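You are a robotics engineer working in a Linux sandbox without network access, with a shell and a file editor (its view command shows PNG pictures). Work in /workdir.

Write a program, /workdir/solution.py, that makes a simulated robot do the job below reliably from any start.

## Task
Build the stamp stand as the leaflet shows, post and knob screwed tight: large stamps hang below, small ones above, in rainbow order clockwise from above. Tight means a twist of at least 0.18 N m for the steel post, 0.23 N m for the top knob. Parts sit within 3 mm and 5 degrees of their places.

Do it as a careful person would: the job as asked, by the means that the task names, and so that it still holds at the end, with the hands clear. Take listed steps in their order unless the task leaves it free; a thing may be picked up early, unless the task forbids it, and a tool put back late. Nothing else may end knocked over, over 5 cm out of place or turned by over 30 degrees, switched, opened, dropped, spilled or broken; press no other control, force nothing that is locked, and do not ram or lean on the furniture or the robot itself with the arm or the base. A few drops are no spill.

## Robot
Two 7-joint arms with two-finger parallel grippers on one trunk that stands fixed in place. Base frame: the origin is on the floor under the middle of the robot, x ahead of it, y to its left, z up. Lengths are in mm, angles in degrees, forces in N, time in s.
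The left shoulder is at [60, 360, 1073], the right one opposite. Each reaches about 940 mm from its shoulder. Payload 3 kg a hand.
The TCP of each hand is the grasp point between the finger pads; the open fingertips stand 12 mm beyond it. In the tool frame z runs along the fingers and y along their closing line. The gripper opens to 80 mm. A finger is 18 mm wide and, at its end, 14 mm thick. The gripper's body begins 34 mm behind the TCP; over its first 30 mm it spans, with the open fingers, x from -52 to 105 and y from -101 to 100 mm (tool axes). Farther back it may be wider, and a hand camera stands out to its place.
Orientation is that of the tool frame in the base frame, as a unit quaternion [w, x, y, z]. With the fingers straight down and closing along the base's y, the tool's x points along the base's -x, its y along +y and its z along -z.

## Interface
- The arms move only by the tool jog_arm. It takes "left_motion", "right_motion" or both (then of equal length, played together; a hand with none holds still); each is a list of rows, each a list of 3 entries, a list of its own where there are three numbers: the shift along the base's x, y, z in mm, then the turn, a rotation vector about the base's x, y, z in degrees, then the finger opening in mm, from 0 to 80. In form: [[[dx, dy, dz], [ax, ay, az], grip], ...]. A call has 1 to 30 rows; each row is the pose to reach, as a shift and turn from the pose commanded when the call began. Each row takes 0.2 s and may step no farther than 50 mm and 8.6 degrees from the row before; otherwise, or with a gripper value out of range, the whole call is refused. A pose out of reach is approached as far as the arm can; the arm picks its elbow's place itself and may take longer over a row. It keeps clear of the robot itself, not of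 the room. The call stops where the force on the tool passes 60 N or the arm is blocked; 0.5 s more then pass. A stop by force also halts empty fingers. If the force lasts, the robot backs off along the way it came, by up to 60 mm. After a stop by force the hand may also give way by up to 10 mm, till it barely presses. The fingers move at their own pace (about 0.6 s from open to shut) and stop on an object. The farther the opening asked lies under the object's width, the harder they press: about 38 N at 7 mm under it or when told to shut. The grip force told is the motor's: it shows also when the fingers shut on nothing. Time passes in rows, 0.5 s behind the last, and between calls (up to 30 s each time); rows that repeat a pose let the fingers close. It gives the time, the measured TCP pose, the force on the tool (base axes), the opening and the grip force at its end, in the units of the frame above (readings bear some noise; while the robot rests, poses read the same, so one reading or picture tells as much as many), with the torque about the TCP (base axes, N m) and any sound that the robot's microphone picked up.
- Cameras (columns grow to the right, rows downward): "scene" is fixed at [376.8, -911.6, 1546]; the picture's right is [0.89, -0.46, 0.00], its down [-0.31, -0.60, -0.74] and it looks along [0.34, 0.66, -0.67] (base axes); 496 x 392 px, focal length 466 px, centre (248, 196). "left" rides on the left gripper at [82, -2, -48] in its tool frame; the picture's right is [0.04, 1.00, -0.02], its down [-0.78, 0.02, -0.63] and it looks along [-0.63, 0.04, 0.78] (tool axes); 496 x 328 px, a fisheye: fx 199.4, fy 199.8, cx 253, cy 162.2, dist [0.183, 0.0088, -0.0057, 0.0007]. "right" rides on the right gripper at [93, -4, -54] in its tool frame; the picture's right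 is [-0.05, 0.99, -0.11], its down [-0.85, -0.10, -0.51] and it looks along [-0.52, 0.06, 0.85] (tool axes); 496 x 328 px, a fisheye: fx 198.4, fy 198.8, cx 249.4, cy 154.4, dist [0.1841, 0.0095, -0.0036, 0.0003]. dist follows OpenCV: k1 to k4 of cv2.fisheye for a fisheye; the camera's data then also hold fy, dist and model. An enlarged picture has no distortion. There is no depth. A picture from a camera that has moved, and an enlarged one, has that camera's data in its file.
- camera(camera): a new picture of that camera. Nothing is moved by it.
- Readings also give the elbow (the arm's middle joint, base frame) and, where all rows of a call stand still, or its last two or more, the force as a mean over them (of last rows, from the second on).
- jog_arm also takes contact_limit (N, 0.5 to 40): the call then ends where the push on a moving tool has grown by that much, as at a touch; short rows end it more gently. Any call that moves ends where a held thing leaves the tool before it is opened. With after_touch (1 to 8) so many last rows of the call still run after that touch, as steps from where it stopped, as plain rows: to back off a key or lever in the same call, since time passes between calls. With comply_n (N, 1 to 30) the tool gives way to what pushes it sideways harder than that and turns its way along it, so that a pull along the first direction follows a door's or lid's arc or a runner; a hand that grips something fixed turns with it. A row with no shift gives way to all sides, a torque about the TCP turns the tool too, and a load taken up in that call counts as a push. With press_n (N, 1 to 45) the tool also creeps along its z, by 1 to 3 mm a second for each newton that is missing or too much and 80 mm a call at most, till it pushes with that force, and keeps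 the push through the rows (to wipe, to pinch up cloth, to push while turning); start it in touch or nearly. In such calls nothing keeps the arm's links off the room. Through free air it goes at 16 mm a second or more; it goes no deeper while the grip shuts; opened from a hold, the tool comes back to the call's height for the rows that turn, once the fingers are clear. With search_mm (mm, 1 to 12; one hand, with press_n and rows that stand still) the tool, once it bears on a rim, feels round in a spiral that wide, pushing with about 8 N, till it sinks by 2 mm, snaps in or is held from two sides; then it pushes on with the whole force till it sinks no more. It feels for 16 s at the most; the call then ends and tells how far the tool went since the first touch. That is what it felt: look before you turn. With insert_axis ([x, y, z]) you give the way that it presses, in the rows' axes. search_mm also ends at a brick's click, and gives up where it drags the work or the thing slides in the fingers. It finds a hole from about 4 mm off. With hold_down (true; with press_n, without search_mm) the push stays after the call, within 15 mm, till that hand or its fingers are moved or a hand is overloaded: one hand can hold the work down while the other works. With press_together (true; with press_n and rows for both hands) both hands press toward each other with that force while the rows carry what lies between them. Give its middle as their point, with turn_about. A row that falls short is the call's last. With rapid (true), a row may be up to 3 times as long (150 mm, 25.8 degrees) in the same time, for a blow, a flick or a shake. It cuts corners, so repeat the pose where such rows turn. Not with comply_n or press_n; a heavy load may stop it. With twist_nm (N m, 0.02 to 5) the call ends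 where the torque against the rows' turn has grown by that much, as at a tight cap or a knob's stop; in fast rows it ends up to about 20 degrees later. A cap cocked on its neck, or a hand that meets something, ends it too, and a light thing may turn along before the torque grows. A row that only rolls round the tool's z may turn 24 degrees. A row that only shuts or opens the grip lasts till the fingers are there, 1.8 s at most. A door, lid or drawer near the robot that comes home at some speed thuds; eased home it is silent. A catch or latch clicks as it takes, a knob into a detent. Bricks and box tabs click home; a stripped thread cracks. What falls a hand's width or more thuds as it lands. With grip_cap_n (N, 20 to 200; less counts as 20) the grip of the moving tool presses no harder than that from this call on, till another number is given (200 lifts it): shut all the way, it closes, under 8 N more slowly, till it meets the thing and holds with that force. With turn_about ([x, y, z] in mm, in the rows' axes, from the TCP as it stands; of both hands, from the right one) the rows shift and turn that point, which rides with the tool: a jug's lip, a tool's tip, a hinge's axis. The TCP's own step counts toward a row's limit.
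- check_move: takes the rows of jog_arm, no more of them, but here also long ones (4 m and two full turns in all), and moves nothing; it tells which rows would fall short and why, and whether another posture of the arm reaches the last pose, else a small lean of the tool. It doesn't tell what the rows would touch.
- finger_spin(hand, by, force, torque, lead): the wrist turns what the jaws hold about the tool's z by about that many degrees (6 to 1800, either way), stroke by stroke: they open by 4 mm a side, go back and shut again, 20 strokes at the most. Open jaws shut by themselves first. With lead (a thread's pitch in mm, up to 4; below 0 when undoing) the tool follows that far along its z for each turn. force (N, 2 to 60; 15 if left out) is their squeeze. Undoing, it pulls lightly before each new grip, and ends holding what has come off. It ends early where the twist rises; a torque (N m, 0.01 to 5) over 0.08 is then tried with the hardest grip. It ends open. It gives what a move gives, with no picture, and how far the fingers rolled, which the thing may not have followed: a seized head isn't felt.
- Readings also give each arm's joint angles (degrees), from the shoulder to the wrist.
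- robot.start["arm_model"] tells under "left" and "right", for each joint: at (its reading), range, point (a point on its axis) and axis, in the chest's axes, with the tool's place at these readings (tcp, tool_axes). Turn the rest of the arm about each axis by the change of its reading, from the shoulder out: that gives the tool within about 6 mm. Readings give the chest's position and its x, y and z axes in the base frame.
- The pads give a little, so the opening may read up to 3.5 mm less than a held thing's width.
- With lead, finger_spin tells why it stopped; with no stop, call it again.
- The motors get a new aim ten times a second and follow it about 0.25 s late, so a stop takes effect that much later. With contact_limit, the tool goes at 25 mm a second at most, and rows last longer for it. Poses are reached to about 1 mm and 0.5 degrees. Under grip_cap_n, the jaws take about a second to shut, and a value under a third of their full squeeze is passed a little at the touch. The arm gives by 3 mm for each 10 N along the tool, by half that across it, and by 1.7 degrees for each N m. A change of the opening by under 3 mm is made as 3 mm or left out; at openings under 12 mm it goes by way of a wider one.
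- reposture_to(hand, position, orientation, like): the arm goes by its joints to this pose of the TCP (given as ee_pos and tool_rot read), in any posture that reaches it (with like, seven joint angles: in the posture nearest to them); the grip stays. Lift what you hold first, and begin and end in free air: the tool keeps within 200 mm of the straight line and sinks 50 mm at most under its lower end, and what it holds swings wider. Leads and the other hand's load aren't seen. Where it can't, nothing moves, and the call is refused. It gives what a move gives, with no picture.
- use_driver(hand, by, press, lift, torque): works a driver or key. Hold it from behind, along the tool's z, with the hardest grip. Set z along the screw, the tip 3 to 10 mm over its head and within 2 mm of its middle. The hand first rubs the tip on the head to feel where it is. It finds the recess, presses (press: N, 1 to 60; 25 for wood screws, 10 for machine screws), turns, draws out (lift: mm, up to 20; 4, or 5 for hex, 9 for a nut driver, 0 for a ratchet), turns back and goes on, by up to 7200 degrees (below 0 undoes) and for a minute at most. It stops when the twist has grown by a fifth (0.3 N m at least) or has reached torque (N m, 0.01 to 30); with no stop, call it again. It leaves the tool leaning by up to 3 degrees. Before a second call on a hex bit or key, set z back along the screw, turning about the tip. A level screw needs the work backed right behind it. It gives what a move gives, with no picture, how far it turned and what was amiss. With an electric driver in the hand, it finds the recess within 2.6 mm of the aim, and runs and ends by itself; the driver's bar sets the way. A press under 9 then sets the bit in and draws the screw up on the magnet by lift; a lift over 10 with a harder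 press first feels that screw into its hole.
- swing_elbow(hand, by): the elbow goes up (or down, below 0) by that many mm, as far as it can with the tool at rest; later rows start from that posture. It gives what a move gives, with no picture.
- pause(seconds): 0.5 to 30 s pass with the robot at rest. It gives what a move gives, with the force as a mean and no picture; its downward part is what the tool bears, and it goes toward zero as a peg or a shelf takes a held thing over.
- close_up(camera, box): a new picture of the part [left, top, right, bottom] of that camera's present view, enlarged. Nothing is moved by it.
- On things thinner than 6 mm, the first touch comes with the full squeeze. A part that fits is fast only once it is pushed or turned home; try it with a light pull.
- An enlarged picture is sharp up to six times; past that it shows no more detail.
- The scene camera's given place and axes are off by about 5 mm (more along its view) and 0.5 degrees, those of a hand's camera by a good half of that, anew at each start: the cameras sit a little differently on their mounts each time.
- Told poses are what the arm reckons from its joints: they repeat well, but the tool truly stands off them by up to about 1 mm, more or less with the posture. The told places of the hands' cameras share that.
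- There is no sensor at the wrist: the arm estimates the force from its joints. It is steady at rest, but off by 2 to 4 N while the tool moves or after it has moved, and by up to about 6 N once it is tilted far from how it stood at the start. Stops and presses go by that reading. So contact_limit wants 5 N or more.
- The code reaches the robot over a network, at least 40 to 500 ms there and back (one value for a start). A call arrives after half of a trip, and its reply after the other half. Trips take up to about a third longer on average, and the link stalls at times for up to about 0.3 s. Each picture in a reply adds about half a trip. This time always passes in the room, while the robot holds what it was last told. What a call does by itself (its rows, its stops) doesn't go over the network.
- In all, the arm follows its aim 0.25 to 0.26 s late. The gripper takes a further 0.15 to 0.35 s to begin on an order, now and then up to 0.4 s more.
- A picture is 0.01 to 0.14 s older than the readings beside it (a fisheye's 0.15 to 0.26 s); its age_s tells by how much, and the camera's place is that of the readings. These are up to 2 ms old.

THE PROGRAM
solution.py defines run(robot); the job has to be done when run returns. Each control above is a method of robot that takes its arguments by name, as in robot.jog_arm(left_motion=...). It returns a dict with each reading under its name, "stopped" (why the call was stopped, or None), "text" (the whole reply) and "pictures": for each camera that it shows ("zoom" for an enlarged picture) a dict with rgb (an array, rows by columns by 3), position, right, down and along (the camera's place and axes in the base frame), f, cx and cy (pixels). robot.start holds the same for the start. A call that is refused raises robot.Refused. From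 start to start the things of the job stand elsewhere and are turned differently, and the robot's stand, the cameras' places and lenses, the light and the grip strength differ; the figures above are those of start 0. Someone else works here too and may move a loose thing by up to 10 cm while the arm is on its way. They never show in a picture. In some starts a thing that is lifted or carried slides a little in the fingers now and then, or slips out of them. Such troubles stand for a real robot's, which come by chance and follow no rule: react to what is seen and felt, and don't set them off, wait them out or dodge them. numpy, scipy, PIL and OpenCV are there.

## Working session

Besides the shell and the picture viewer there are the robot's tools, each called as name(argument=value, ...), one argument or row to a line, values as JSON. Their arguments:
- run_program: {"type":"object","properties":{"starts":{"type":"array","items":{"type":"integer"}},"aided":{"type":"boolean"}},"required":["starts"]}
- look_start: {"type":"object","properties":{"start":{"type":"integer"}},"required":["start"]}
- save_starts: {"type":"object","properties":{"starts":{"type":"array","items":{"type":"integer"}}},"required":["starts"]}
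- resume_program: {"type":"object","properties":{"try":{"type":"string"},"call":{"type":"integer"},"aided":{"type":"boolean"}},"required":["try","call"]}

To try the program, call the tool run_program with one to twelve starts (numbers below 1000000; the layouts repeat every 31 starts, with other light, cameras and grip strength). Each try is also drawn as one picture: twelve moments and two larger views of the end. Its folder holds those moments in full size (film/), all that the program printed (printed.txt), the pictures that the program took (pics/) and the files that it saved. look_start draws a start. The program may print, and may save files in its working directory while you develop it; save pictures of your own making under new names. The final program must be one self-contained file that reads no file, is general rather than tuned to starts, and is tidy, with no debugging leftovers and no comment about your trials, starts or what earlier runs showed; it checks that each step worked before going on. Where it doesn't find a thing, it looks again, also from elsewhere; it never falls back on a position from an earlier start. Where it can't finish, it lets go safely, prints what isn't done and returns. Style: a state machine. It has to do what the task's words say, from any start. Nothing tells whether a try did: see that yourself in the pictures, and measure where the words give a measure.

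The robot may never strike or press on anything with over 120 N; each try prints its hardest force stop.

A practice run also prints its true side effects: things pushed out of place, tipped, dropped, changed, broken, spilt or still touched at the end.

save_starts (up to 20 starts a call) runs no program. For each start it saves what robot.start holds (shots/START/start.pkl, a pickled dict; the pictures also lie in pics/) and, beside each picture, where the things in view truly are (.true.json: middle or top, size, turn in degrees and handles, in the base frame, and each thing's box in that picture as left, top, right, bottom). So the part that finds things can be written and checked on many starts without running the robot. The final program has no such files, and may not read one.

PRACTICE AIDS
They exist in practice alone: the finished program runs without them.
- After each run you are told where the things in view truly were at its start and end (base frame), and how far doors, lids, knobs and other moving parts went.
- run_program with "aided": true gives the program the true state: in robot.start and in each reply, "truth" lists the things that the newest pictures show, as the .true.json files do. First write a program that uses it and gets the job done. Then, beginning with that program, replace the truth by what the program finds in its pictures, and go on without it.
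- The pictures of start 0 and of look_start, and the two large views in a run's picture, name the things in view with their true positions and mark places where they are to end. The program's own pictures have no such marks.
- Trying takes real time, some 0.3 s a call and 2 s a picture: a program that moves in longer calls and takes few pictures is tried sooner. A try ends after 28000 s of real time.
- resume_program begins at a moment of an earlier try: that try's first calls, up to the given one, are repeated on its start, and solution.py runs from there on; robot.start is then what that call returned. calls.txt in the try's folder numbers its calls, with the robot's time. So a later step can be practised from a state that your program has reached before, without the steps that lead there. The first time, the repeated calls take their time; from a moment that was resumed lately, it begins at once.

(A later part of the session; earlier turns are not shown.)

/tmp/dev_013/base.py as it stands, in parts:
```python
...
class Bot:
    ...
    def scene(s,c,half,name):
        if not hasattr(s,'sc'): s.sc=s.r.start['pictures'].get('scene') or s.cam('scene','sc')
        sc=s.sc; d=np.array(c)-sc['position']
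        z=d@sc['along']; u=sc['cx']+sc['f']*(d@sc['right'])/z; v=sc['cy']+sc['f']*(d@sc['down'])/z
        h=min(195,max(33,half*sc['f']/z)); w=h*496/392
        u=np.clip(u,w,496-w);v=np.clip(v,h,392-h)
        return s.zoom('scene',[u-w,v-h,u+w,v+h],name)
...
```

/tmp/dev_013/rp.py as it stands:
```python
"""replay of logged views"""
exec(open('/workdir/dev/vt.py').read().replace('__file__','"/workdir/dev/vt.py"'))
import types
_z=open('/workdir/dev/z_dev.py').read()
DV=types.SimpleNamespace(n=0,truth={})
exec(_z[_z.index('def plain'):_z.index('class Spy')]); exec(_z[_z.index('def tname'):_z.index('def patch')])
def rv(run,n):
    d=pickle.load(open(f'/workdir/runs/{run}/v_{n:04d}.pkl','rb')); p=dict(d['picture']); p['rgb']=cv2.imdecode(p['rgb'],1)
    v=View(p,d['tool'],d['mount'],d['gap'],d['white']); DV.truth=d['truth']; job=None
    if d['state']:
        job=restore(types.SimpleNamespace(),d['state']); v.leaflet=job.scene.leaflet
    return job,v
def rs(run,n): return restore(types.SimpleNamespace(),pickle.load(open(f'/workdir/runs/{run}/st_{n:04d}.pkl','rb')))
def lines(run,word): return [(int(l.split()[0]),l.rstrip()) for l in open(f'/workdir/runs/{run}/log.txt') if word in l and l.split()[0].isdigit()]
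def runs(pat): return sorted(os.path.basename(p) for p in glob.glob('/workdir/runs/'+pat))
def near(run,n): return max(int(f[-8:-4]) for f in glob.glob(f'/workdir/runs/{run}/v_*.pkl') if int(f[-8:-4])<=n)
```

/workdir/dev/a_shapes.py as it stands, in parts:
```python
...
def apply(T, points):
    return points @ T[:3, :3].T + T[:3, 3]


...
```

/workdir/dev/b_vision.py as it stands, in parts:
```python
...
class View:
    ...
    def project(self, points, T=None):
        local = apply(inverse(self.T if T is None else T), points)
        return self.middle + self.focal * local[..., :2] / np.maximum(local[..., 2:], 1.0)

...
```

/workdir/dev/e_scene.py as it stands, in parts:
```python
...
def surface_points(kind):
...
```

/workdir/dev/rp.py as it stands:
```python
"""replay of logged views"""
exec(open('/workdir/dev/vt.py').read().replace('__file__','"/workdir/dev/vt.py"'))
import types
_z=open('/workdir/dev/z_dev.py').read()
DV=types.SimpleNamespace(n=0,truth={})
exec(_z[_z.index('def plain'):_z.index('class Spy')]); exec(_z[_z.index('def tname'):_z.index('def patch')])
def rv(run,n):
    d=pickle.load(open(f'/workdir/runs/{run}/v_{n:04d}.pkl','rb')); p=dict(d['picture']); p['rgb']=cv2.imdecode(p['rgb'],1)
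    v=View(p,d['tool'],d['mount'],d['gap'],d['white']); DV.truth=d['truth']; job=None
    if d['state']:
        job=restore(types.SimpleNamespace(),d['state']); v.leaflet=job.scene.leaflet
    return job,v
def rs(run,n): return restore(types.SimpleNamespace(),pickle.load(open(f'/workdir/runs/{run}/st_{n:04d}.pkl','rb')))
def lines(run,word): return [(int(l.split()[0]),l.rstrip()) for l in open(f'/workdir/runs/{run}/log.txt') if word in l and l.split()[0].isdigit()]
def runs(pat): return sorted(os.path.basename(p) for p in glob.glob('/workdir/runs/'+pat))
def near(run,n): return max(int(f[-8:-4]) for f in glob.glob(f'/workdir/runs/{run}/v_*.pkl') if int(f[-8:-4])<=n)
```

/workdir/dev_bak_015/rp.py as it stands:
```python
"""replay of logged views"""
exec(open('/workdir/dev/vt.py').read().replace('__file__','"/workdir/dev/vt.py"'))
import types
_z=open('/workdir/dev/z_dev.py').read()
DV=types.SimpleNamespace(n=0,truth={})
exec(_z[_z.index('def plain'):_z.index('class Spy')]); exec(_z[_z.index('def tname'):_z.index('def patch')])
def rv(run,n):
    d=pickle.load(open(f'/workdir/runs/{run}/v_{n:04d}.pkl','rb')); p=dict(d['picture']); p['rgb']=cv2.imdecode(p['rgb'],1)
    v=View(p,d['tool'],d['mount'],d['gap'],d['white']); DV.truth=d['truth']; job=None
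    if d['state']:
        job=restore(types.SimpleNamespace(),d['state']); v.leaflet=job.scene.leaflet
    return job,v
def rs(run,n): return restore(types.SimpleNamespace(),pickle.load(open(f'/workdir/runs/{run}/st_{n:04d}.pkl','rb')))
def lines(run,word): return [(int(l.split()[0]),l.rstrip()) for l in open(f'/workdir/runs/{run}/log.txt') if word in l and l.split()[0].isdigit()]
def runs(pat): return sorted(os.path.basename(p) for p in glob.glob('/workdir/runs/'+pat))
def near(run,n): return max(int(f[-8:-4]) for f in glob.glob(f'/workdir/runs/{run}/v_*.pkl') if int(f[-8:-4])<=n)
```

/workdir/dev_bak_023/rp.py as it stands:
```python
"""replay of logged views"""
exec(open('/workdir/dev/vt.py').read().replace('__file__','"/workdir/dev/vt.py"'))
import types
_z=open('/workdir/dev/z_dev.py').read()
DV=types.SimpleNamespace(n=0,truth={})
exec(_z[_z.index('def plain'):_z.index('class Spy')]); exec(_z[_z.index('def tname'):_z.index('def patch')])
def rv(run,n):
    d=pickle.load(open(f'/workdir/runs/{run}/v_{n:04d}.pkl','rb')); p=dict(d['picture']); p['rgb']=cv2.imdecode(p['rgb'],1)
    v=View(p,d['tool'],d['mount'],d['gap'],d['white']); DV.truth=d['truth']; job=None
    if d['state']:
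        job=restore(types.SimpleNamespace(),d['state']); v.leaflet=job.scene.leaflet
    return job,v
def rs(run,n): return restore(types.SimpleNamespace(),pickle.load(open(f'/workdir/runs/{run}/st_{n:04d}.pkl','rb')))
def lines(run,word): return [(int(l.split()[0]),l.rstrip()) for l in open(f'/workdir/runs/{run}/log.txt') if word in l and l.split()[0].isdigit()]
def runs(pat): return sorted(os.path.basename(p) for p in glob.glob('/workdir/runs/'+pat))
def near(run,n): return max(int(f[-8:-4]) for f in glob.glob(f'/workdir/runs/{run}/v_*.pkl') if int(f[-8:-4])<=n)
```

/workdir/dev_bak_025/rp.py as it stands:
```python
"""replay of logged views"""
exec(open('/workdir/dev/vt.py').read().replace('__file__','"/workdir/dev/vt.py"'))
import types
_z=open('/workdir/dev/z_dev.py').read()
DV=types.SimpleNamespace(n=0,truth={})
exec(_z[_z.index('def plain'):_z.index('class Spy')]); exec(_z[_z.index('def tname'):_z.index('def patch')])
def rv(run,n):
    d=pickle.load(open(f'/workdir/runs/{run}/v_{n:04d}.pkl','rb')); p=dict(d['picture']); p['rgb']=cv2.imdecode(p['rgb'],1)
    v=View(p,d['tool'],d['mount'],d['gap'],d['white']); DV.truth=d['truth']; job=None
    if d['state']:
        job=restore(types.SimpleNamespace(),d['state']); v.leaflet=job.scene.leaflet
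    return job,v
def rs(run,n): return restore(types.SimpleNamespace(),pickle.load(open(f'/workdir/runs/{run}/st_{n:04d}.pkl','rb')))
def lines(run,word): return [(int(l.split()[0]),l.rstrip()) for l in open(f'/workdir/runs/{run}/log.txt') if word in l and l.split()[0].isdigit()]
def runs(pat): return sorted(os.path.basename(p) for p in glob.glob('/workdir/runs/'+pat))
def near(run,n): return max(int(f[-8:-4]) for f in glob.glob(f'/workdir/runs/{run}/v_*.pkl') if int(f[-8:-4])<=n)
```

run_program(
  starts=[93,94,96,98,100,102,104,105,107,108],
  aided=true,
)

```text
start 93: the program ran to its end; ended at 1704 s after 964 calls; force stops 0; side effects: stamp knob is still touched; picture: runs/029_start93/film.png
truly, at the start (base frame, mm): stamp stand foot middle [663.0, -42.0, 806.0], turned -103.0 degrees; large slotted disc middle [552.0, 104.0, 761.0], turned -56.0 degrees; large red stamp middle [522.0, -48.0, 787.0], turned -106.0 degrees; large orange stamp middle [764.0, -322.0, 787.0], turned -53.0 degrees; large yellow stamp middle [678.0, -327.0, 787.0], turned 82.0 degrees; large green stamp middle [587.0, -311.0, 787.0], turned 92.0 degrees; large blue stamp middle [911.0, -284.0, 787.0], turned -138.0 degrees; large purple stamp middle [689.0, -191.0, 787.0], turned 121.0 degrees; small slotted disc middle [772.0, -549.0, 761.0], turned 142.0 degrees; small red stamp middle [721.0, -406.0, 787.0], turned 118.0 degrees; small orange stamp middle [696.0, -245.0, 787.0], turned 12.0 degrees; small yellow stamp middle [577.0, -195.0, 787.0], turned -62.0 degrees; small green stamp middle [633.0, -233.0, 787.0], turned -23.0 degrees; small blue stamp middle [598.0, -447.0, 787.0], turned 61.0 degrees; small purple stamp middle [677.0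, -435.0, 787.0], turned -94.0 degrees; steel post middle [682.0, 143.0, 817.0], turned 39.0 degrees
truly, at the end (base frame, mm): stamp stand foot middle [671.0, -96.0, 806.0], turned 13.0 degrees; large slotted disc middle [671.0, -95.0, 839.0], turned 42.0 degrees; large red stamp middle [631.0, -50.0, 822.0], turned -106.0 degrees; large orange stamp middle [689.0, -40.0, 822.0], turned 177.0 degrees; large yellow stamp middle [728.0, -82.0, 822.0], turned -133.0 degrees; large green stamp middle [710.0, -138.0, 822.0], turned -134.0 degrees; large blue stamp middle [654.0, -151.0, 822.0], turned -101.0 degrees; large purple stamp middle [613.0, -109.0, 822.0], turned 86.0 degrees; small slotted disc middle [670.0, -96.0, 932.0], turned 162.0 degrees; small red stamp middle [721.0, -406.0, 787.0], turned 118.0 degrees; small orange stamp middle [696.0, -245.0, 787.0], turned 12.0 degrees; small yellow stamp middle [636.0, -311.0, 787.0], turned -74.0 degrees; small green stamp middle [633.0, -233.0, 787.0], turned -23.0 degrees; small blue stamp middle [598.0, -447.0, 787.0], turned 61.0 degrees; small purple stamp middle [677.0, -435.0, 787.0], turned -94.0 degrees; steel post middle [671.0, -96.0, 899.0], turned -30.0 degrees

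start 94: the program ran to its end; ended at 606 s after 373 calls; force stops 0; side effects: stamp post on the floor; picture: runs/029_start94/film.png
truly, at the start (base frame, mm): stamp stand foot middle [610.0, -168.0, 798.0], turned -122.0 degrees; large slotted disc middle [517.0, 55.0, 749.0], turned -77.0 degrees; large red stamp middle [480.0, -417.0, 778.0], turned 72.0 degrees; large orange stamp middle [771.0, -421.0, 778.0], turned -112.0 degrees; large yellow stamp middle [467.0, -234.0, 778.0], turned 45.0 degrees; large green stamp middle [787.0, -512.0, 778.0], turned 14.0 degrees; large blue stamp middle [669.0, -384.0, 778.0], turned -89.0 degrees; large purple stamp middle [602.0, -305.0, 778.0], turned -128.0 degrees; small slotted disc middle [535.0, -589.0, 749.0], turned -159.0 degrees; small red stamp middle [707.0, -571.0, 778.0], turned 144.0 degrees; small orange stamp middle [436.0, -68.0, 778.0], turned -120.0 degrees; small yellow stamp middle [618.0, -443.0, 778.0], turned 119.0 degrees; small green stamp middle [601.0, -389.0, 778.0], turned -156.0 degrees; small blue stamp middle [442.0, -350.0, 778.0], turned 109.0 degrees; small purple stamp middle [512.0, -299.0, 778.0], turned -160.0 degrees; steel post middle [658.0, 59.0, 810.0], turned -132.0 degrees
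truly, at the end (base frame, mm): stamp stand foot middle [610.0, -168.0, 798.0], turned -122.0 degrees; large slotted disc middle [611.0, -167.0, 834.0], turned -101.0 degrees; large red stamp middle [480.0, -417.0, 778.0], turned 72.0 degrees; large orange stamp middle [771.0, -421.0, 778.0], turned -112.0 degrees; large yellow stamp middle [467.0, -234.0, 778.0], turned 45.0 degrees; large green stamp middle [787.0, -512.0, 778.0], turned 14.0 degrees; large blue stamp middle [669.0, -384.0, 778.0], turned -89.0 degrees; large purple stamp middle [602.0, -305.0, 778.0], turned -128.0 degrees; small slotted disc middle [535.0, -589.0, 749.0], turned -159.0 degrees; small red stamp middle [707.0, -571.0, 778.0], turned 144.0 degrees; small orange stamp middle [436.0, -68.0, 778.0], turned -120.0 degrees; small yellow stamp middle [618.0, -443.0, 778.0], turned 119.0 degrees; small green stamp middle [601.0, -389.0, 778.0], turned -156.0 degrees; small blue stamp middle [442.0, -350.0, 778.0], turned 109.0 degrees; small purple stamp middle [512.0, -299.0, 778.0], turned -160.0 degrees; steel post middle [260.0, -224.0, 4.0], turned 154.0 degrees
Giving up: the post can't be gripped.
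Not done: the small disc isn't on the stand; the large orange stamp isn't on the stand; the large yellow stamp isn't on the stand; the large red stamp isn't on the stand; the large green stamp isn't on the stand; the large blue stamp isn't on the stand; the large purple stamp isn't on the stand; the small yellow stamp isn't on the stand; the small red stamp isn't on the stand; the small orange stamp isn't on the stand; the small green stamp isn't on the stand; the small blue stamp isn't on the stand; the small purple stamp isn't on the stand; the knob isn't on the stand; the post isn't on the stand.

start 96: the program ran to its end; ended at 605 s after 364 calls; force stops 0; side effects: none; picture: runs/029_start96/film.png
truly, at the start (base frame, mm): stamp stand foot middle [625.0, -116.0, 811.0], turned 8.0 degrees; large slotted disc middle [497.0, 128.0, 761.0], turned -167.0 degrees; large red stamp middle [476.0, -95.0, 791.0], turned 75.0 degrees; large orange stamp middle [537.0, -535.0, 791.0], turned 11.0 degrees; large yellow stamp middle [673.0, -273.0, 791.0], turned -66.0 degrees; large green stamp middle [551.0, -325.0, 791.0], turned 21.0 degrees; large blue stamp middle [500.0, -171.0, 791.0], turned -85.0 degrees; large purple stamp middle [575.0, -242.0, 791.0], turned 147.0 degrees; small slotted disc middle [706.0, -588.0, 761.0], turned -60.0 degrees; small red stamp middle [710.0, -333.0, 791.0], turned 46.0 degrees; small orange stamp middle [638.0, -393.0, 791.0], turned -126.0 degrees; small yellow stamp middle [633.0, -339.0, 791.0], turned 63.0 degrees; small green stamp middle [762.0, -442.0, 791.0], turned 124.0 degrees; small blue stamp middle [519.0, -275.0, 791.0], turned 20.0 degrees; small purple stamp middle [546.0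, -435.0, 791.0], turned -118.0 degrees; steel post middle [629.0, 144.0, 824.0], turned -91.0 degrees
truly, at the end (base frame, mm): stamp stand foot middle [625.0, -116.0, 811.0], turned 8.0 degrees; large slotted disc middle [625.0, -117.0, 848.0], turned -179.0 degrees; large red stamp middle [476.0, -95.0, 791.0], turned 75.0 degrees; large orange stamp middle [537.0, -535.0, 791.0], turned 11.0 degrees; large yellow stamp middle [673.0, -273.0, 791.0], turned -66.0 degrees; large green stamp middle [551.0, -325.0, 791.0], turned 21.0 degrees; large blue stamp middle [500.0, -171.0, 791.0], turned -85.0 degrees; large purple stamp middle [575.0, -242.0, 791.0], turned 147.0 degrees; small slotted disc middle [706.0, -588.0, 761.0], turned -60.0 degrees; small red stamp middle [710.0, -333.0, 791.0], turned 46.0 degrees; small orange stamp middle [638.0, -393.0, 791.0], turned -126.0 degrees; small yellow stamp middle [633.0, -339.0, 791.0], turned 63.0 degrees; small green stamp middle [762.0, -442.0, 791.0], turned 124.0 degrees; small blue stamp middle [519.0, -275.0, 791.0], turned 20.0 degrees; small purple stamp middle [546.0, -435.0, 791.0], turned -118.0 degrees; steel post middle [524.0, 344.0, 756.0], turned -78.0 degrees
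Not found: the post.
Not done: the small disc isn't on the stand; the large yellow stamp isn't on the stand; the large orange stamp isn't on the stand; the large red stamp isn't on the stand; the large green stamp isn't on the stand; the large blue stamp isn't on the stand; the large purple stamp isn't on the stand; the small yellow stamp isn't on the stand; the small orange stamp isn't on the stand; the small red stamp isn't on the stand; the small green stamp isn't on the stand; the small blue stamp isn't on the stand; the small purple stamp isn't on the stand; the knob isn't on the stand; the post isn't on the stand.

start 98: the program ran to its end; ended at 1076 s after 659 calls; force stops 0; side effects: none; picture: runs/029_start98/film.png
truly, at the start (base frame, mm): stamp stand foot middle [655.0, -62.0, 817.0], turned 91.0 degrees; large slotted disc middle [602.0, 134.0, 768.0], turned -5.0 degrees; large red stamp middle [664.0, -246.0, 797.0], turned -109.0 degrees; large orange stamp middle [737.0, -310.0, 797.0], turned -85.0 degrees; large yellow stamp middle [898.0, -355.0, 797.0], turned 3.0 degrees; large green stamp middle [838.0, -405.0, 797.0], turned 5.0 degrees; large blue stamp middle [655.0, -355.0, 797.0], turned 97.0 degrees; large purple stamp middle [800.0, -176.0, 797.0], turned -46.0 degrees; small slotted disc middle [780.0, -581.0, 768.0], turned -73.0 degrees; small red stamp middle [822.0, -296.0, 797.0], turned -114.0 degrees; small orange stamp middle [732.0, -434.0, 797.0], turned -175.0 degrees; small yellow stamp middle [677.0, -294.0, 797.0], turned -88.0 degrees; small green stamp middle [800.0, -77.0, 797.0], turned 54.0 degrees; small blue stamp middle [599.0, -237.0, 797.0], turned 132.0 degrees; small purple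 stamp middle [748.0, -241.0, 797.0], turned 101.0 degrees; steel post middle [743.0, 170.0, 829.0], turned 28.0 degrees
truly, at the end (base frame, mm): stamp stand foot middle [657.0, -62.0, 817.0], turned 89.0 degrees; large slotted disc middle [657.0, -62.0, 853.0], turned -22.0 degrees; large red stamp middle [721.0, -53.0, 835.0], turned 79.0 degrees; large orange stamp middle [696.0, -113.0, 835.0], turned 30.0 degrees; large yellow stamp middle [633.0, -122.0, 835.0], turned 47.0 degrees; large green stamp middle [593.0, -71.0, 835.0], turned 37.0 degrees; large blue stamp middle [618.0, -11.0, 835.0], turned 45.0 degrees; large purple stamp middle [682.0, -2.0, 835.0], turned 175.0 degrees; small slotted disc middle [657.0, -62.0, 956.0], turned -24.0 degrees; small red stamp middle [822.0, -296.0, 797.0], turned -114.0 degrees; small orange stamp middle [732.0, -434.0, 797.0], turned -175.0 degrees; small yellow stamp middle [638.0, -107.0, 937.0], turned -34.0 degrees; small green stamp middle [707.0, -181.0, 797.0], turned 43.0 degrees; small blue stamp middle [744.0, -337.0, 797.0], turned 107.0 degrees; small purple stamp middle [748.0, -241.0, 797.0], turned 101.0 degrees; steel post middle [657.0, -62.0, 919.0], turned 1.0 degrees

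start 100: the program ran to its end; ended at 611 s after 323 calls; force stops 0; side effects: stamp post was dropped, not set down; picture: runs/029_start100/film.png
truly, at the start (base frame, mm): stamp stand foot middle [678.0, -68.0, 811.0], turned -56.0 degrees; large slotted disc middle [519.0, 126.0, 766.0], turned -54.0 degrees; large red stamp middle [504.0, -209.0, 793.0], turned 7.0 degrees; large orange stamp middle [932.0, -243.0, 793.0], turned -122.0 degrees; large yellow stamp middle [684.0, -188.0, 793.0], turned -58.0 degrees; large green stamp middle [579.0, -342.0, 793.0], turned -55.0 degrees; large blue stamp middle [647.0, -325.0, 793.0], turned -138.0 degrees; large purple stamp middle [785.0, -252.0, 793.0], turned -81.0 degrees; small slotted disc middle [701.0, -445.0, 766.0], turned 22.0 degrees; small red stamp middle [755.0, -180.0, 793.0], turned 154.0 degrees; small orange stamp middle [537.0, -2.0, 793.0], turned -60.0 degrees; small yellow stamp middle [620.0, -248.0, 793.0], turned -107.0 degrees; small green stamp middle [747.0, -306.0, 793.0], turned -110.0 degrees; small blue stamp middle [551.0, -177.0, 793.0], turned -128.0 degrees; small purple stamp middle [593.0, -204.0, 793.0], turned -70.0 degrees; steel post middle [662.0, 190.0, 822.0], turned 136.0 degrees
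truly, at the end (base frame, mm): stamp stand foot middle [678.0, -68.0, 811.0], turned -56.0 degrees; large slotted disc middle [678.0, -68.0, 844.0], turned -78.0 degrees; large red stamp middle [504.0, -209.0, 793.0], turned 7.0 degrees; large orange stamp middle [932.0, -243.0, 793.0], turned -122.0 degrees; large yellow stamp middle [684.0, -188.0, 793.0], turned -58.0 degrees; large green stamp middle [579.0, -342.0, 793.0], turned -55.0 degrees; large blue stamp middle [647.0, -325.0, 793.0], turned -138.0 degrees; large purple stamp middle [785.0, -252.0, 793.0], turned -81.0 degrees; small slotted disc middle [701.0, -445.0, 766.0], turned 22.0 degrees; small red stamp middle [755.0, -180.0, 793.0], turned 154.0 degrees; small orange stamp middle [537.0, -2.0, 793.0], turned -60.0 degrees; small yellow stamp middle [620.0, -248.0, 793.0], turned -107.0 degrees; small green stamp middle [747.0, -306.0, 793.0], turned -110.0 degrees; small blue stamp middle [551.0, -177.0, 793.0], turned -128.0 degrees; small purple stamp middle [593.0, -204.0, 793.0], turned -70.0 degrees; steel post middle [572.0, 235.0, 770.0], turned -119.0 degrees
Giving up: the post can't be gripped.
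Not done: the small disc isn't on the stand; the large orange stamp isn't on the stand; the large yellow stamp isn't on the stand; the large red stamp isn't on the stand; the large green stamp isn't on the stand; the large blue stamp isn't on the stand; the large purple stamp isn't on the stand; the small orange stamp isn't on the stand; the small red stamp isn't on the stand; the small yellow stamp isn't on the stand; the small green stamp isn't on the stand; the small purple stamp isn't on the stand; the small blue stamp isn't on the stand; the knob isn't on the stand; the post isn't on the stand.

start 102: the program ran to its end; ended at 458 s after 284 calls; force stops 0; side effects: none; picture: runs/029_start102/film.png
truly, at the start (base frame, mm): stamp stand foot middle [636.0, -96.0, 794.0], turned -74.0 degrees; large slotted disc middle [526.0, 79.0, 749.0], turned -90.0 degrees; large red stamp middle [803.0, -452.0, 776.0], turned 140.0 degrees; large orange stamp middle [545.0, -339.0, 776.0], turned 175.0 degrees; large yellow stamp middle [669.0, -342.0, 776.0], turned 42.0 degrees; large green stamp middle [683.0, -452.0, 776.0], turned -5.0 degrees; large blue stamp middle [646.0, -203.0, 776.0], turned -170.0 degrees; large purple stamp middle [497.0, -173.0, 776.0], turned 40.0 degrees; small slotted disc middle [726.0, -573.0, 749.0], turned -121.0 degrees; small red stamp middle [586.0, -264.0, 776.0], turned 112.0 degrees; small orange stamp middle [850.0, -372.0, 776.0], turned -95.0 degrees; small yellow stamp middle [597.0, -195.0, 776.0], turned -46.0 degrees; small green stamp middle [613.0, -381.0, 776.0], turned 108.0 degrees; small blue stamp middle [556.0, -468.0, 776.0], turned 2.0 degrees; small purple stamp middle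 [502.0, -235.0, 776.0], turned 132.0 degrees; steel post middle [657.0, 113.0, 806.0], turned -149.0 degrees
truly, at the end (base frame, mm): stamp stand foot middle [637.0, -97.0, 794.0], turned -74.0 degrees; large slotted disc middle [637.0, -97.0, 828.0], turned -103.0 degrees; large red stamp middle [803.0, -452.0, 776.0], turned 140.0 degrees; large orange stamp middle [545.0, -339.0, 776.0], turned 175.0 degrees; large yellow stamp middle [669.0, -342.0, 776.0], turned 42.0 degrees; large green stamp middle [683.0, -452.0, 776.0], turned -5.0 degrees; large blue stamp middle [646.0, -203.0, 776.0], turned -170.0 degrees; large purple stamp middle [497.0, -173.0, 776.0], turned 40.0 degrees; small slotted disc middle [726.0, -573.0, 749.0], turned -121.0 degrees; small red stamp middle [586.0, -264.0, 776.0], turned 112.0 degrees; small orange stamp middle [850.0, -372.0, 776.0], turned -95.0 degrees; small yellow stamp middle [597.0, -195.0, 776.0], turned -46.0 degrees; small green stamp middle [613.0, -381.0, 776.0], turned 108.0 degrees; small blue stamp middle [556.0, -468.0, 776.0], turned 2.0 degrees; small purple stamp middle [502.0, -235.0, 776.0], turned 132.0 degrees; steel post middle [712.0, 58.0, 754.0], turned -10.0 degrees
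Giving up: the post can't be gripped.
Not done: the small disc isn't on the stand; the large red stamp isn't on the stand; the large orange stamp isn't on the stand; the large yellow stamp isn't on the stand; the large green stamp isn't on the stand; the large purple stamp isn't on the stand; the large blue stamp isn't on the stand; the small yellow stamp isn't on the stand; the small red stamp isn't on the stand; the small orange stamp isn't on the stand; the small green stamp isn't on the stand; the small blue stamp isn't on the stand; the small purple stamp isn't on the stand; the knob isn't on the stand; the post isn't on the stand.

start 104: the program ran to its end; ended at 758 s after 414 calls; force stops 0; side effects: none; picture: runs/029_start104/film.png
truly, at the start (base frame, mm): stamp stand foot middle [722.0, -104.0, 814.0], turned -85.0 degrees; large slotted disc middle [607.0, 98.0, 767.0], turned -29.0 degrees; large red stamp middle [748.0, -450.0, 795.0], turned 110.0 degrees; large orange stamp middle [638.0, -232.0, 795.0], turned -158.0 degrees; large yellow stamp middle [778.0, -255.0, 795.0], turned 10.0 degrees; large green stamp middle [887.0, -381.0, 795.0], turned -112.0 degrees; large blue stamp middle [786.0, -340.0, 795.0], turned 125.0 degrees; large purple stamp middle [626.0, -337.0, 795.0], turned 124.0 degrees; small slotted disc middle [831.0, -556.0, 767.0], turned -13.0 degrees; small red stamp middle [844.0, -197.0, 795.0], turned 116.0 degrees; small orange stamp middle [693.0, -293.0, 795.0], turned 142.0 degrees; small yellow stamp middle [735.0, -368.0, 795.0], turned -6.0 degrees; small green stamp middle [951.0, -400.0, 795.0], turned 125.0 degrees; small blue stamp middle [854.0, -234.0, 795.0], turned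 14.0 degrees; small purple stamp middle [599.0, -103.0, 795.0], turned 169.0 degrees; steel post middle [760.0, 188.0, 826.0], turned -169.0 degrees
truly, at the end (base frame, mm): stamp stand foot middle [722.0, -104.0, 814.0], turned -85.0 degrees; large slotted disc middle [723.0, -104.0, 850.0], turned -53.0 degrees; large red stamp middle [748.0, -450.0, 795.0], turned 110.0 degrees; large orange stamp middle [638.0, -232.0, 795.0], turned -158.0 degrees; large yellow stamp middle [778.0, -255.0, 795.0], turned 10.0 degrees; large green stamp middle [887.0, -381.0, 795.0], turned -112.0 degrees; large blue stamp middle [786.0, -340.0, 795.0], turned 125.0 degrees; large purple stamp middle [626.0, -337.0, 795.0], turned 124.0 degrees; small slotted disc middle [831.0, -556.0, 767.0], turned -13.0 degrees; small red stamp middle [708.0, -229.0, 795.0], turned 56.0 degrees; small orange stamp middle [693.0, -293.0, 795.0], turned 142.0 degrees; small yellow stamp middle [735.0, -368.0, 795.0], turned -6.0 degrees; small green stamp middle [951.0, -400.0, 795.0], turned 125.0 degrees; small blue stamp middle [854.0, -234.0, 795.0], turned 14.0 degrees; small purple stamp middle [599.0, -103.0, 795.0], turned 169.0 degrees; steel post middle [875.0, 169.0, 773.0], turned 84.0 degrees
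Giving up: the post can't be gripped.
Not done: the small disc isn't on the stand; the large orange stamp isn't on the stand; the large yellow stamp isn't on the stand; the large red stamp isn't on the stand; the large purple stamp isn't on the stand; the large blue stamp isn't on the stand; the small yellow stamp isn't on the stand; the small orange stamp isn't on the stand; the small green stamp isn't on the stand; the small purple stamp isn't on the stand; the small blue stamp isn't on the stand; the knob isn't on the stand; the large green stamp isn't on the stand; the small red stamp isn't on the stand; the post isn't on the stand.

start 105: the program ran to its end; ended at 608 s after 329 calls; force stops 0; side effects: none; picture: runs/029_start105/film.png
truly, at the start (base frame, mm): stamp stand foot middle [559.0, -168.0, 804.0], turned 166.0 degrees; large slotted disc middle [479.0, 46.0, 759.0], turned -72.0 degrees; large red stamp middle [550.0, -309.0, 785.0], turned -54.0 degrees; large orange stamp middle [630.0, -414.0, 785.0], turned 77.0 degrees; large yellow stamp middle [626.0, -322.0, 785.0], turned 29.0 degrees; large green stamp middle [445.0, -373.0, 785.0], turned 79.0 degrees; large blue stamp middle [426.0, -126.0, 785.0], turned 60.0 degrees; large purple stamp middle [724.0, -440.0, 785.0], turned 11.0 degrees; small slotted disc middle [700.0, -639.0, 759.0], turned -52.0 degrees; small red stamp middle [425.0, -209.0, 785.0], turned 175.0 degrees; small orange stamp middle [432.0, -298.0, 785.0], turned -10.0 degrees; small yellow stamp middle [519.0, -535.0, 785.0], turned -171.0 degrees; small green stamp middle [442.0, -252.0, 785.0], turned 90.0 degrees; small blue stamp middle [544.0, -445.0, 785.0], turned -171.0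 degrees; small purple stamp middle [547.0, -377.0, 785.0], turned -124.0 degrees; steel post middle [608.0, 57.0, 815.0], turned 56.0 degrees
truly, at the end (base frame, mm): stamp stand foot middle [556.0, -171.0, 804.0], turned 165.0 degrees; large slotted disc middle [556.0, -171.0, 837.0], turned -81.0 degrees; large red stamp middle [550.0, -309.0, 785.0], turned -54.0 degrees; large orange stamp middle [630.0, -414.0, 785.0], turned 77.0 degrees; large yellow stamp middle [626.0, -322.0, 785.0], turned 29.0 degrees; large green stamp middle [445.0, -373.0, 785.0], turned 79.0 degrees; large blue stamp middle [426.0, -126.0, 785.0], turned 60.0 degrees; large purple stamp middle [724.0, -440.0, 785.0], turned 11.0 degrees; small slotted disc middle [700.0, -639.0, 759.0], turned -52.0 degrees; small red stamp middle [425.0, -209.0, 785.0], turned 175.0 degrees; small orange stamp middle [432.0, -298.0, 785.0], turned -10.0 degrees; small yellow stamp middle [519.0, -535.0, 785.0], turned -171.0 degrees; small green stamp middle [442.0, -252.0, 785.0], turned 90.0 degrees; small blue stamp middle [544.0, -445.0, 785.0], turned -171.0 degrees; small purple stamp middle [547.0, -377.0, 785.0], turned -124.0 degrees; steel post middle [193.0, -19.0, 58.0], turned -152.0 degrees
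Not found: the post.
Not done: the small disc isn't on the stand; the large yellow stamp isn't on the stand; the large red stamp isn't on the stand; the large orange stamp isn't on the stand; the large green stamp isn't on the stand; the large purple stamp isn't on the stand; the large blue stamp isn't on the stand; the small red stamp isn't on the stand; the small yellow stamp isn't on the stand; the small orange stamp isn't on the stand; the small green stamp isn't on the stand; the small blue stamp isn't on the stand; the small purple stamp isn't on the stand; the knob isn't on the stand; the post isn't on the stand.

start 107: the program ran to its end; ended at 695 s after 455 calls; force stops 0; side effects: none; picture: runs/029_start107/film.png
truly, at the start (base frame, mm): stamp stand foot middle [635.0, -51.0, 803.0], turned -67.0 degrees; large slotted disc middle [469.0, 134.0, 758.0], turned 179.0 degrees; large red stamp middle [542.0, -259.0, 785.0], turned -81.0 degrees; large orange stamp middle [848.0, -292.0, 785.0], turned 2.0 degrees; large yellow stamp middle [674.0, -191.0, 785.0], turned -176.0 degrees; large green stamp middle [562.0, -317.0, 785.0], turned -90.0 degrees; large blue stamp middle [466.0, -150.0, 785.0], turned -63.0 degrees; large purple stamp middle [689.0, -321.0, 785.0], turned -122.0 degrees; small slotted disc middle [694.0, -480.0, 758.0], turned -66.0 degrees; small red stamp middle [743.0, -272.0, 785.0], turned -85.0 degrees; small orange stamp middle [594.0, -488.0, 785.0], turned 104.0 degrees; small yellow stamp middle [617.0, -349.0, 785.0], turned 103.0 degrees; small green stamp middle [932.0, -327.0, 785.0], turned 110.0 degrees; small blue stamp middle [518.0, -378.0, 785.0], turned -130.0 degrees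; small purple stamp middle [535.0, -195.0, 785.0], turned 26.0 degrees; steel post middle [591.0, 168.0, 815.0], turned -6.0 degrees
truly, at the end (base frame, mm): stamp stand foot middle [635.0, -51.0, 803.0], turned -67.0 degrees; large slotted disc middle [635.0, -51.0, 837.0], turned 167.0 degrees; large red stamp middle [542.0, -259.0, 785.0], turned -81.0 degrees; large orange stamp middle [848.0, -292.0, 785.0], turned 2.0 degrees; large yellow stamp middle [674.0, -191.0, 785.0], turned -176.0 degrees; large green stamp middle [562.0, -317.0, 785.0], turned -90.0 degrees; large blue stamp middle [466.0, -150.0, 785.0], turned -63.0 degrees; large purple stamp middle [689.0, -321.0, 785.0], turned -122.0 degrees; small slotted disc middle [694.0, -480.0, 758.0], turned -66.0 degrees; small red stamp middle [743.0, -272.0, 785.0], turned -85.0 degrees; small orange stamp middle [594.0, -488.0, 785.0], turned 104.0 degrees; small yellow stamp middle [617.0, -349.0, 785.0], turned 103.0 degrees; small green stamp middle [932.0, -327.0, 785.0], turned 110.0 degrees; small blue stamp middle [518.0, -378.0, 785.0], turned -130.0 degrees; small purple stamp middle [535.0, -195.0, 785.0], turned 26.0 degrees; steel post middle [555.0, 294.0, 752.0], turned -87.0 degrees
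Giving up: the post can't be gripped.
Not done: the small disc isn't on the stand; the large yellow stamp isn't on the stand; the large red stamp isn't on the stand; the large orange stamp isn't on the stand; the large green stamp isn't on the stand; the large blue stamp isn't on the stand; the large purple stamp isn't on the stand; the small orange stamp isn't on the stand; the small yellow stamp isn't on the stand; the small red stamp isn't on the stand; the small green stamp isn't on the stand; the small blue stamp isn't on the stand; the small purple stamp isn't on the stand; the knob isn't on the stand; the post isn't on the stand.

start 108: the program ran to its end; ended at 392 s after 262 calls; force stops 0; side effects: none; picture: runs/029_start108/film.png
truly, at the start (base frame, mm): stamp stand foot middle [709.0, -42.0, 805.0], turned -82.0 degrees; large slotted disc middle [608.0, 174.0, 758.0], turned -86.0 degrees; large red stamp middle [707.0, -377.0, 786.0], turned -55.0 degrees; large orange stamp middle [641.0, -297.0, 786.0], turned -95.0 degrees; large yellow stamp middle [593.0, -52.0, 786.0], turned -129.0 degrees; large green stamp middle [834.0, -306.0, 786.0], turned -102.0 degrees; large blue stamp middle [801.0, -220.0, 786.0], turned -96.0 degrees; large purple stamp middle [746.0, -224.0, 786.0], turned -95.0 degrees; small slotted disc middle [819.0, -507.0, 758.0], turned 30.0 degrees; small red stamp middle [881.0, -255.0, 786.0], turned -64.0 degrees; small orange stamp middle [612.0, -99.0, 786.0], turned -25.0 degrees; small yellow stamp middle [625.0, -184.0, 786.0], turned -175.0 degrees; small green stamp middle [582.0, 18.0, 786.0], turned 125.0 degrees; small blue stamp middle [725.0, -149.0, 786.0], turned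 152.0 degrees; small purple stamp middle [719.0, -312.0, 786.0], turned 104.0 degrees; steel post middle [747.0, 177.0, 817.0], turned 147.0 degrees
truly, at the end (base frame, mm): stamp stand foot middle [709.0, -42.0, 805.0], turned -82.0 degrees; large slotted disc middle [709.0, -41.0, 840.0], turned -98.0 degrees; large red stamp middle [707.0, -377.0, 786.0], turned -55.0 degrees; large orange stamp middle [641.0, -297.0, 786.0], turned -95.0 degrees; large yellow stamp middle [592.0, -55.0, 786.0], turned -128.0 degrees; large green stamp middle [834.0, -306.0, 786.0], turned -102.0 degrees; large blue stamp middle [801.0, -220.0, 786.0], turned -96.0 degrees; large purple stamp middle [746.0, -224.0, 786.0], turned -95.0 degrees; small slotted disc middle [819.0, -507.0, 758.0], turned 30.0 degrees; small red stamp middle [881.0, -255.0, 786.0], turned -64.0 degrees; small orange stamp middle [612.0, -99.0, 786.0], turned -25.0 degrees; small yellow stamp middle [625.0, -184.0, 786.0], turned -175.0 degrees; small green stamp middle [562.0, -31.0, 786.0], turned 57.0 degrees; small blue stamp middle [725.0, -149.0, 786.0], turned 152.0 degrees; small purple stamp middle [719.0, -312.0, 786.0], turned 104.0 degrees; steel post middle [559.0, -6.0, 762.0], turned 64.0 degrees
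Giving up: the post can't be gripped.
Not done: the small disc isn't on the stand; the large yellow stamp isn't on the stand; the large red stamp isn't on the stand; the large orange stamp isn't on the stand; the large green stamp isn't on the stand; the large purple stamp isn't on the stand; the large blue stamp isn't on the stand; the small yellow stamp isn't on the stand; the small orange stamp isn't on the stand; the small red stamp isn't on the stand; the small blue stamp isn't on the stand; the small purple stamp isn't on the stand; the knob isn't on the stand; the small green stamp isn't on the stand; the post isn't on the stand.
```

```bash
cd /workdir/dev && ./tr '029*' | cut -c1-520; python3 ty.py '029*'
```

```text
== 029_start100  323 610 END cpu 79
SET_DOWN knob: 82 | SEARCH post: 142 177 | things have moved near post: 174 | post cant be gripped: 205 211 217 223 229 235 241 247 253 259 | 
== 029_start102  284 458 END cpu 56
SEARCH post: 119 | post cant be gripped: 166 172 178 184 190 196 202 208 214 220 | 
== 029_start104  414 758 END cpu 110
things have moved near Sred: 77 | SEARCH Sred: 79 | SET_DOWN Sred: 101 | SEARCH post: 160 246 | things have moved near post: 244 | post cant be gripped: 296 302 308 314 320 326 332 338 344 350 | 
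== 029_start105  329 608 END cpu 125
search_mm: 95 | SEARCH post: 119 | 
== 029_start107  455 695 END cpu 132
SET_DOWN knob: 84 | SEARCH post: 142 | post cant be gripped: 185 191 197 203 209 215 221 227 233 239 | SEARCH Ldisc: 241 335 | 
== 029_start108  262 392 END cpu 44
search_mm: 96 | SEARCH post: 120 | post cant be gripped: 144 150 156 162 168 174 180 186 192 198 | 
== 029_start93  964 1704 END cpu 194
SEARCH post: 118 178 312 | things have moved near post: 175 | fingers didnt close on post: 308 | search_mm: 375 688 899 | ADJUST Lblue: 495 510 | MOVE_STAND Lred: 589 | ADJUST Lorange: 648 | SEARCH knob: 710 843 | fingers didnt close on knob: 731 746 759 774 | SET_DOWN Syellow: 789 | SET_DOWN knob: 814 818 869 | things have moved near knob: 840 | 
== 029_start94  373 606 END cpu 102
SEARCH post: 117 | post cant be gripped: 255 261 267 273 279 285 291 297 303 309 | 
== 029_start96  364 605 END cpu 136
SEARCH post: 117 | 
== 029_start98  659 1076 END cpu 69
SET_DOWN Sgreen: 83 | SET_DOWN knob: 106 529 | SEARCH post: 162 188 | things have moved near post: 186 | search_mm: 223 585 | SET_DOWN Lpurple: 358 | ADJUST Lpurple: 390 | SET_DOWN Sblue: 497 | TROUBLE NoWayleft arm has no way to knob: 515 | SEARCH knob: 556 | 
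029_start98 d(foot,L,post,S) [0, 0, -1, -1] off [-1, -2] post 1374|3! 71 knob 1801|2!
```

```bash
cd /workdir/dev && for s in 100 102 104 107 108 93 98; do echo == $s; grep -E 'confirmed post|FOUND post' ../runs/029_start$s/log.txt | sed 's/  */ /g' | cut -c1-130 | tail -3; done
cat > /tmp/t.py <<'EOF'
exec(open('/workdir/dev/rp.py').read())
import inspect
ims=[]
for s,n in ((100,211),(102,172),(104,302),(107,191),(108,150),(93,175),(93,307),(98,186)):
    run='029_start%d'%s; job,v=rv(run,near(run,n)); p=next(p for p in job.scene.loose+job.scene.missing if p.kind=='post')
    im=np.ascontiguousarray(v.rgb.astype(np.uint8))
    for q in v.project(apply(p.T,surface_points('post')[::3]*p.scale)): cv2.circle(im,(int(q[0]),int(q[1])),1,(255,0,0),-1)
    ims.append(cv2.resize(im,(440,370)))
cv2.imwrite('/tmp/m.png',np.vstack([np.hstack(ims[:4]),np.hstack(ims[4:])])[...,::-1])
EOF
python3 /tmp/t.py
```

```text
== 100
 195 369 FOUND post 0.54 True [ 577.2 -178.5 759.3] [0. 0. 1.] err [ 5.2 -413.5 41.6] tilt 89 yaw -119.0
 201 385 FOUND post 0.36 False [767.7 7.6 771. ] [-0.3 0.9 0. ] err [ 178.4 -178.1 1. ] tilt 89 yaw -119.0
 201 385 confirmed post True err [ 178.4 -178.1 1. ] tilt 89 yaw -119.0
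== 102
 154 250 FOUND post 0.28 True [1034.4 -626.6 753.8] [ 0.1 -1. 0. ] err [ 327. -736.8 -0.2] tilt 89 yaw -10.0
 162 264 FOUND post 0.51 False [1025.9 -637.6 753.8] [ 0.2 -1. 0. ] err [ 324.3 -746.9 -0.2] tilt 89 yaw -10.0
 162 264 confirmed post True err [ 324.3 -746.9 -0.2] tilt 89 yaw -10.0
== 104
 288 543 FOUND post 0.24 True [915.3 152. 772.2] [-1. 0.2 0. ] err [-13.6 -5.5 -0.8] tilt 88 yaw 84.0
 292 552 FOUND post 0.34 False [927.4 97.5 772.2] [-0.9 -0.4 0. ] err [ 0.9 -91.2 -0.8] tilt 88 yaw 84.0
 292 552 confirmed post True err [ 0.9 -91.2 -0.8] tilt 88 yaw 84.0
== 107
 423 651 FOUND post 0.36 True [1033.4 -238.8 761.8] [ 0.1 -1. 0. ] err [ 484.7 -585.3 9.8] tilt 89 yaw -87.0
 435 667 FOUND post 0.38 False [1041.3 -297.1 761.8] [ 0.3 -1. 0. ] err [ 499.8 -642.2 9.8] tilt 89 yaw -87.0
 435 667 confirmed post True err [ 499.8 -642.2 9.8] tilt 89 yaw -87.0
== 108
 140 212 FOUND post 0.21 True [843.7 154.3 751. ] [0. 0. 1.] err [284.7 160.3 43.6] tilt 90 yaw 64.0
 140 212 FOUND post 0.17 False [844.4 155.8 751. ] [0. 0. 1.] err [285.4 161.8 43.6] tilt 90 yaw 64.0
 140 212 confirmed post True err [285.4 161.8 43.6] tilt 90 yaw 64.0
== 93
 354 616 FOUND post 0.30 True [ 834.9 -242.1 765. ] [-0.3 1. 0. ] err [ 221.9 -454.3 0. ] tilt 89 yaw -37.0
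 354 616 FOUND post 0.94 False [631.5 302.8 765. ] [-0.6 -0.8 0. ] err [1.1 0.5 0. ] tilt 89 yaw -37.0
 354 616 confirmed post True err [1.1 0.5 0. ] tilt 89 yaw -37.0
== 98
 200 273 FOUND post 0.20 True [916.4 111.6 772.3] [-0.9 0.4 0. ] err [243.8 -35.4 0.3] tilt 89 yaw -70.0
 204 284 FOUND post 0.37 False [562.6 160.1 772.3] [1. 0.2 0. ] err [-1.4 2.6 0.3] tilt 89 yaw -70.0
 204 284 confirmed post True err [-1.4 2.6 0.3] tilt 89 yaw -70.0
```

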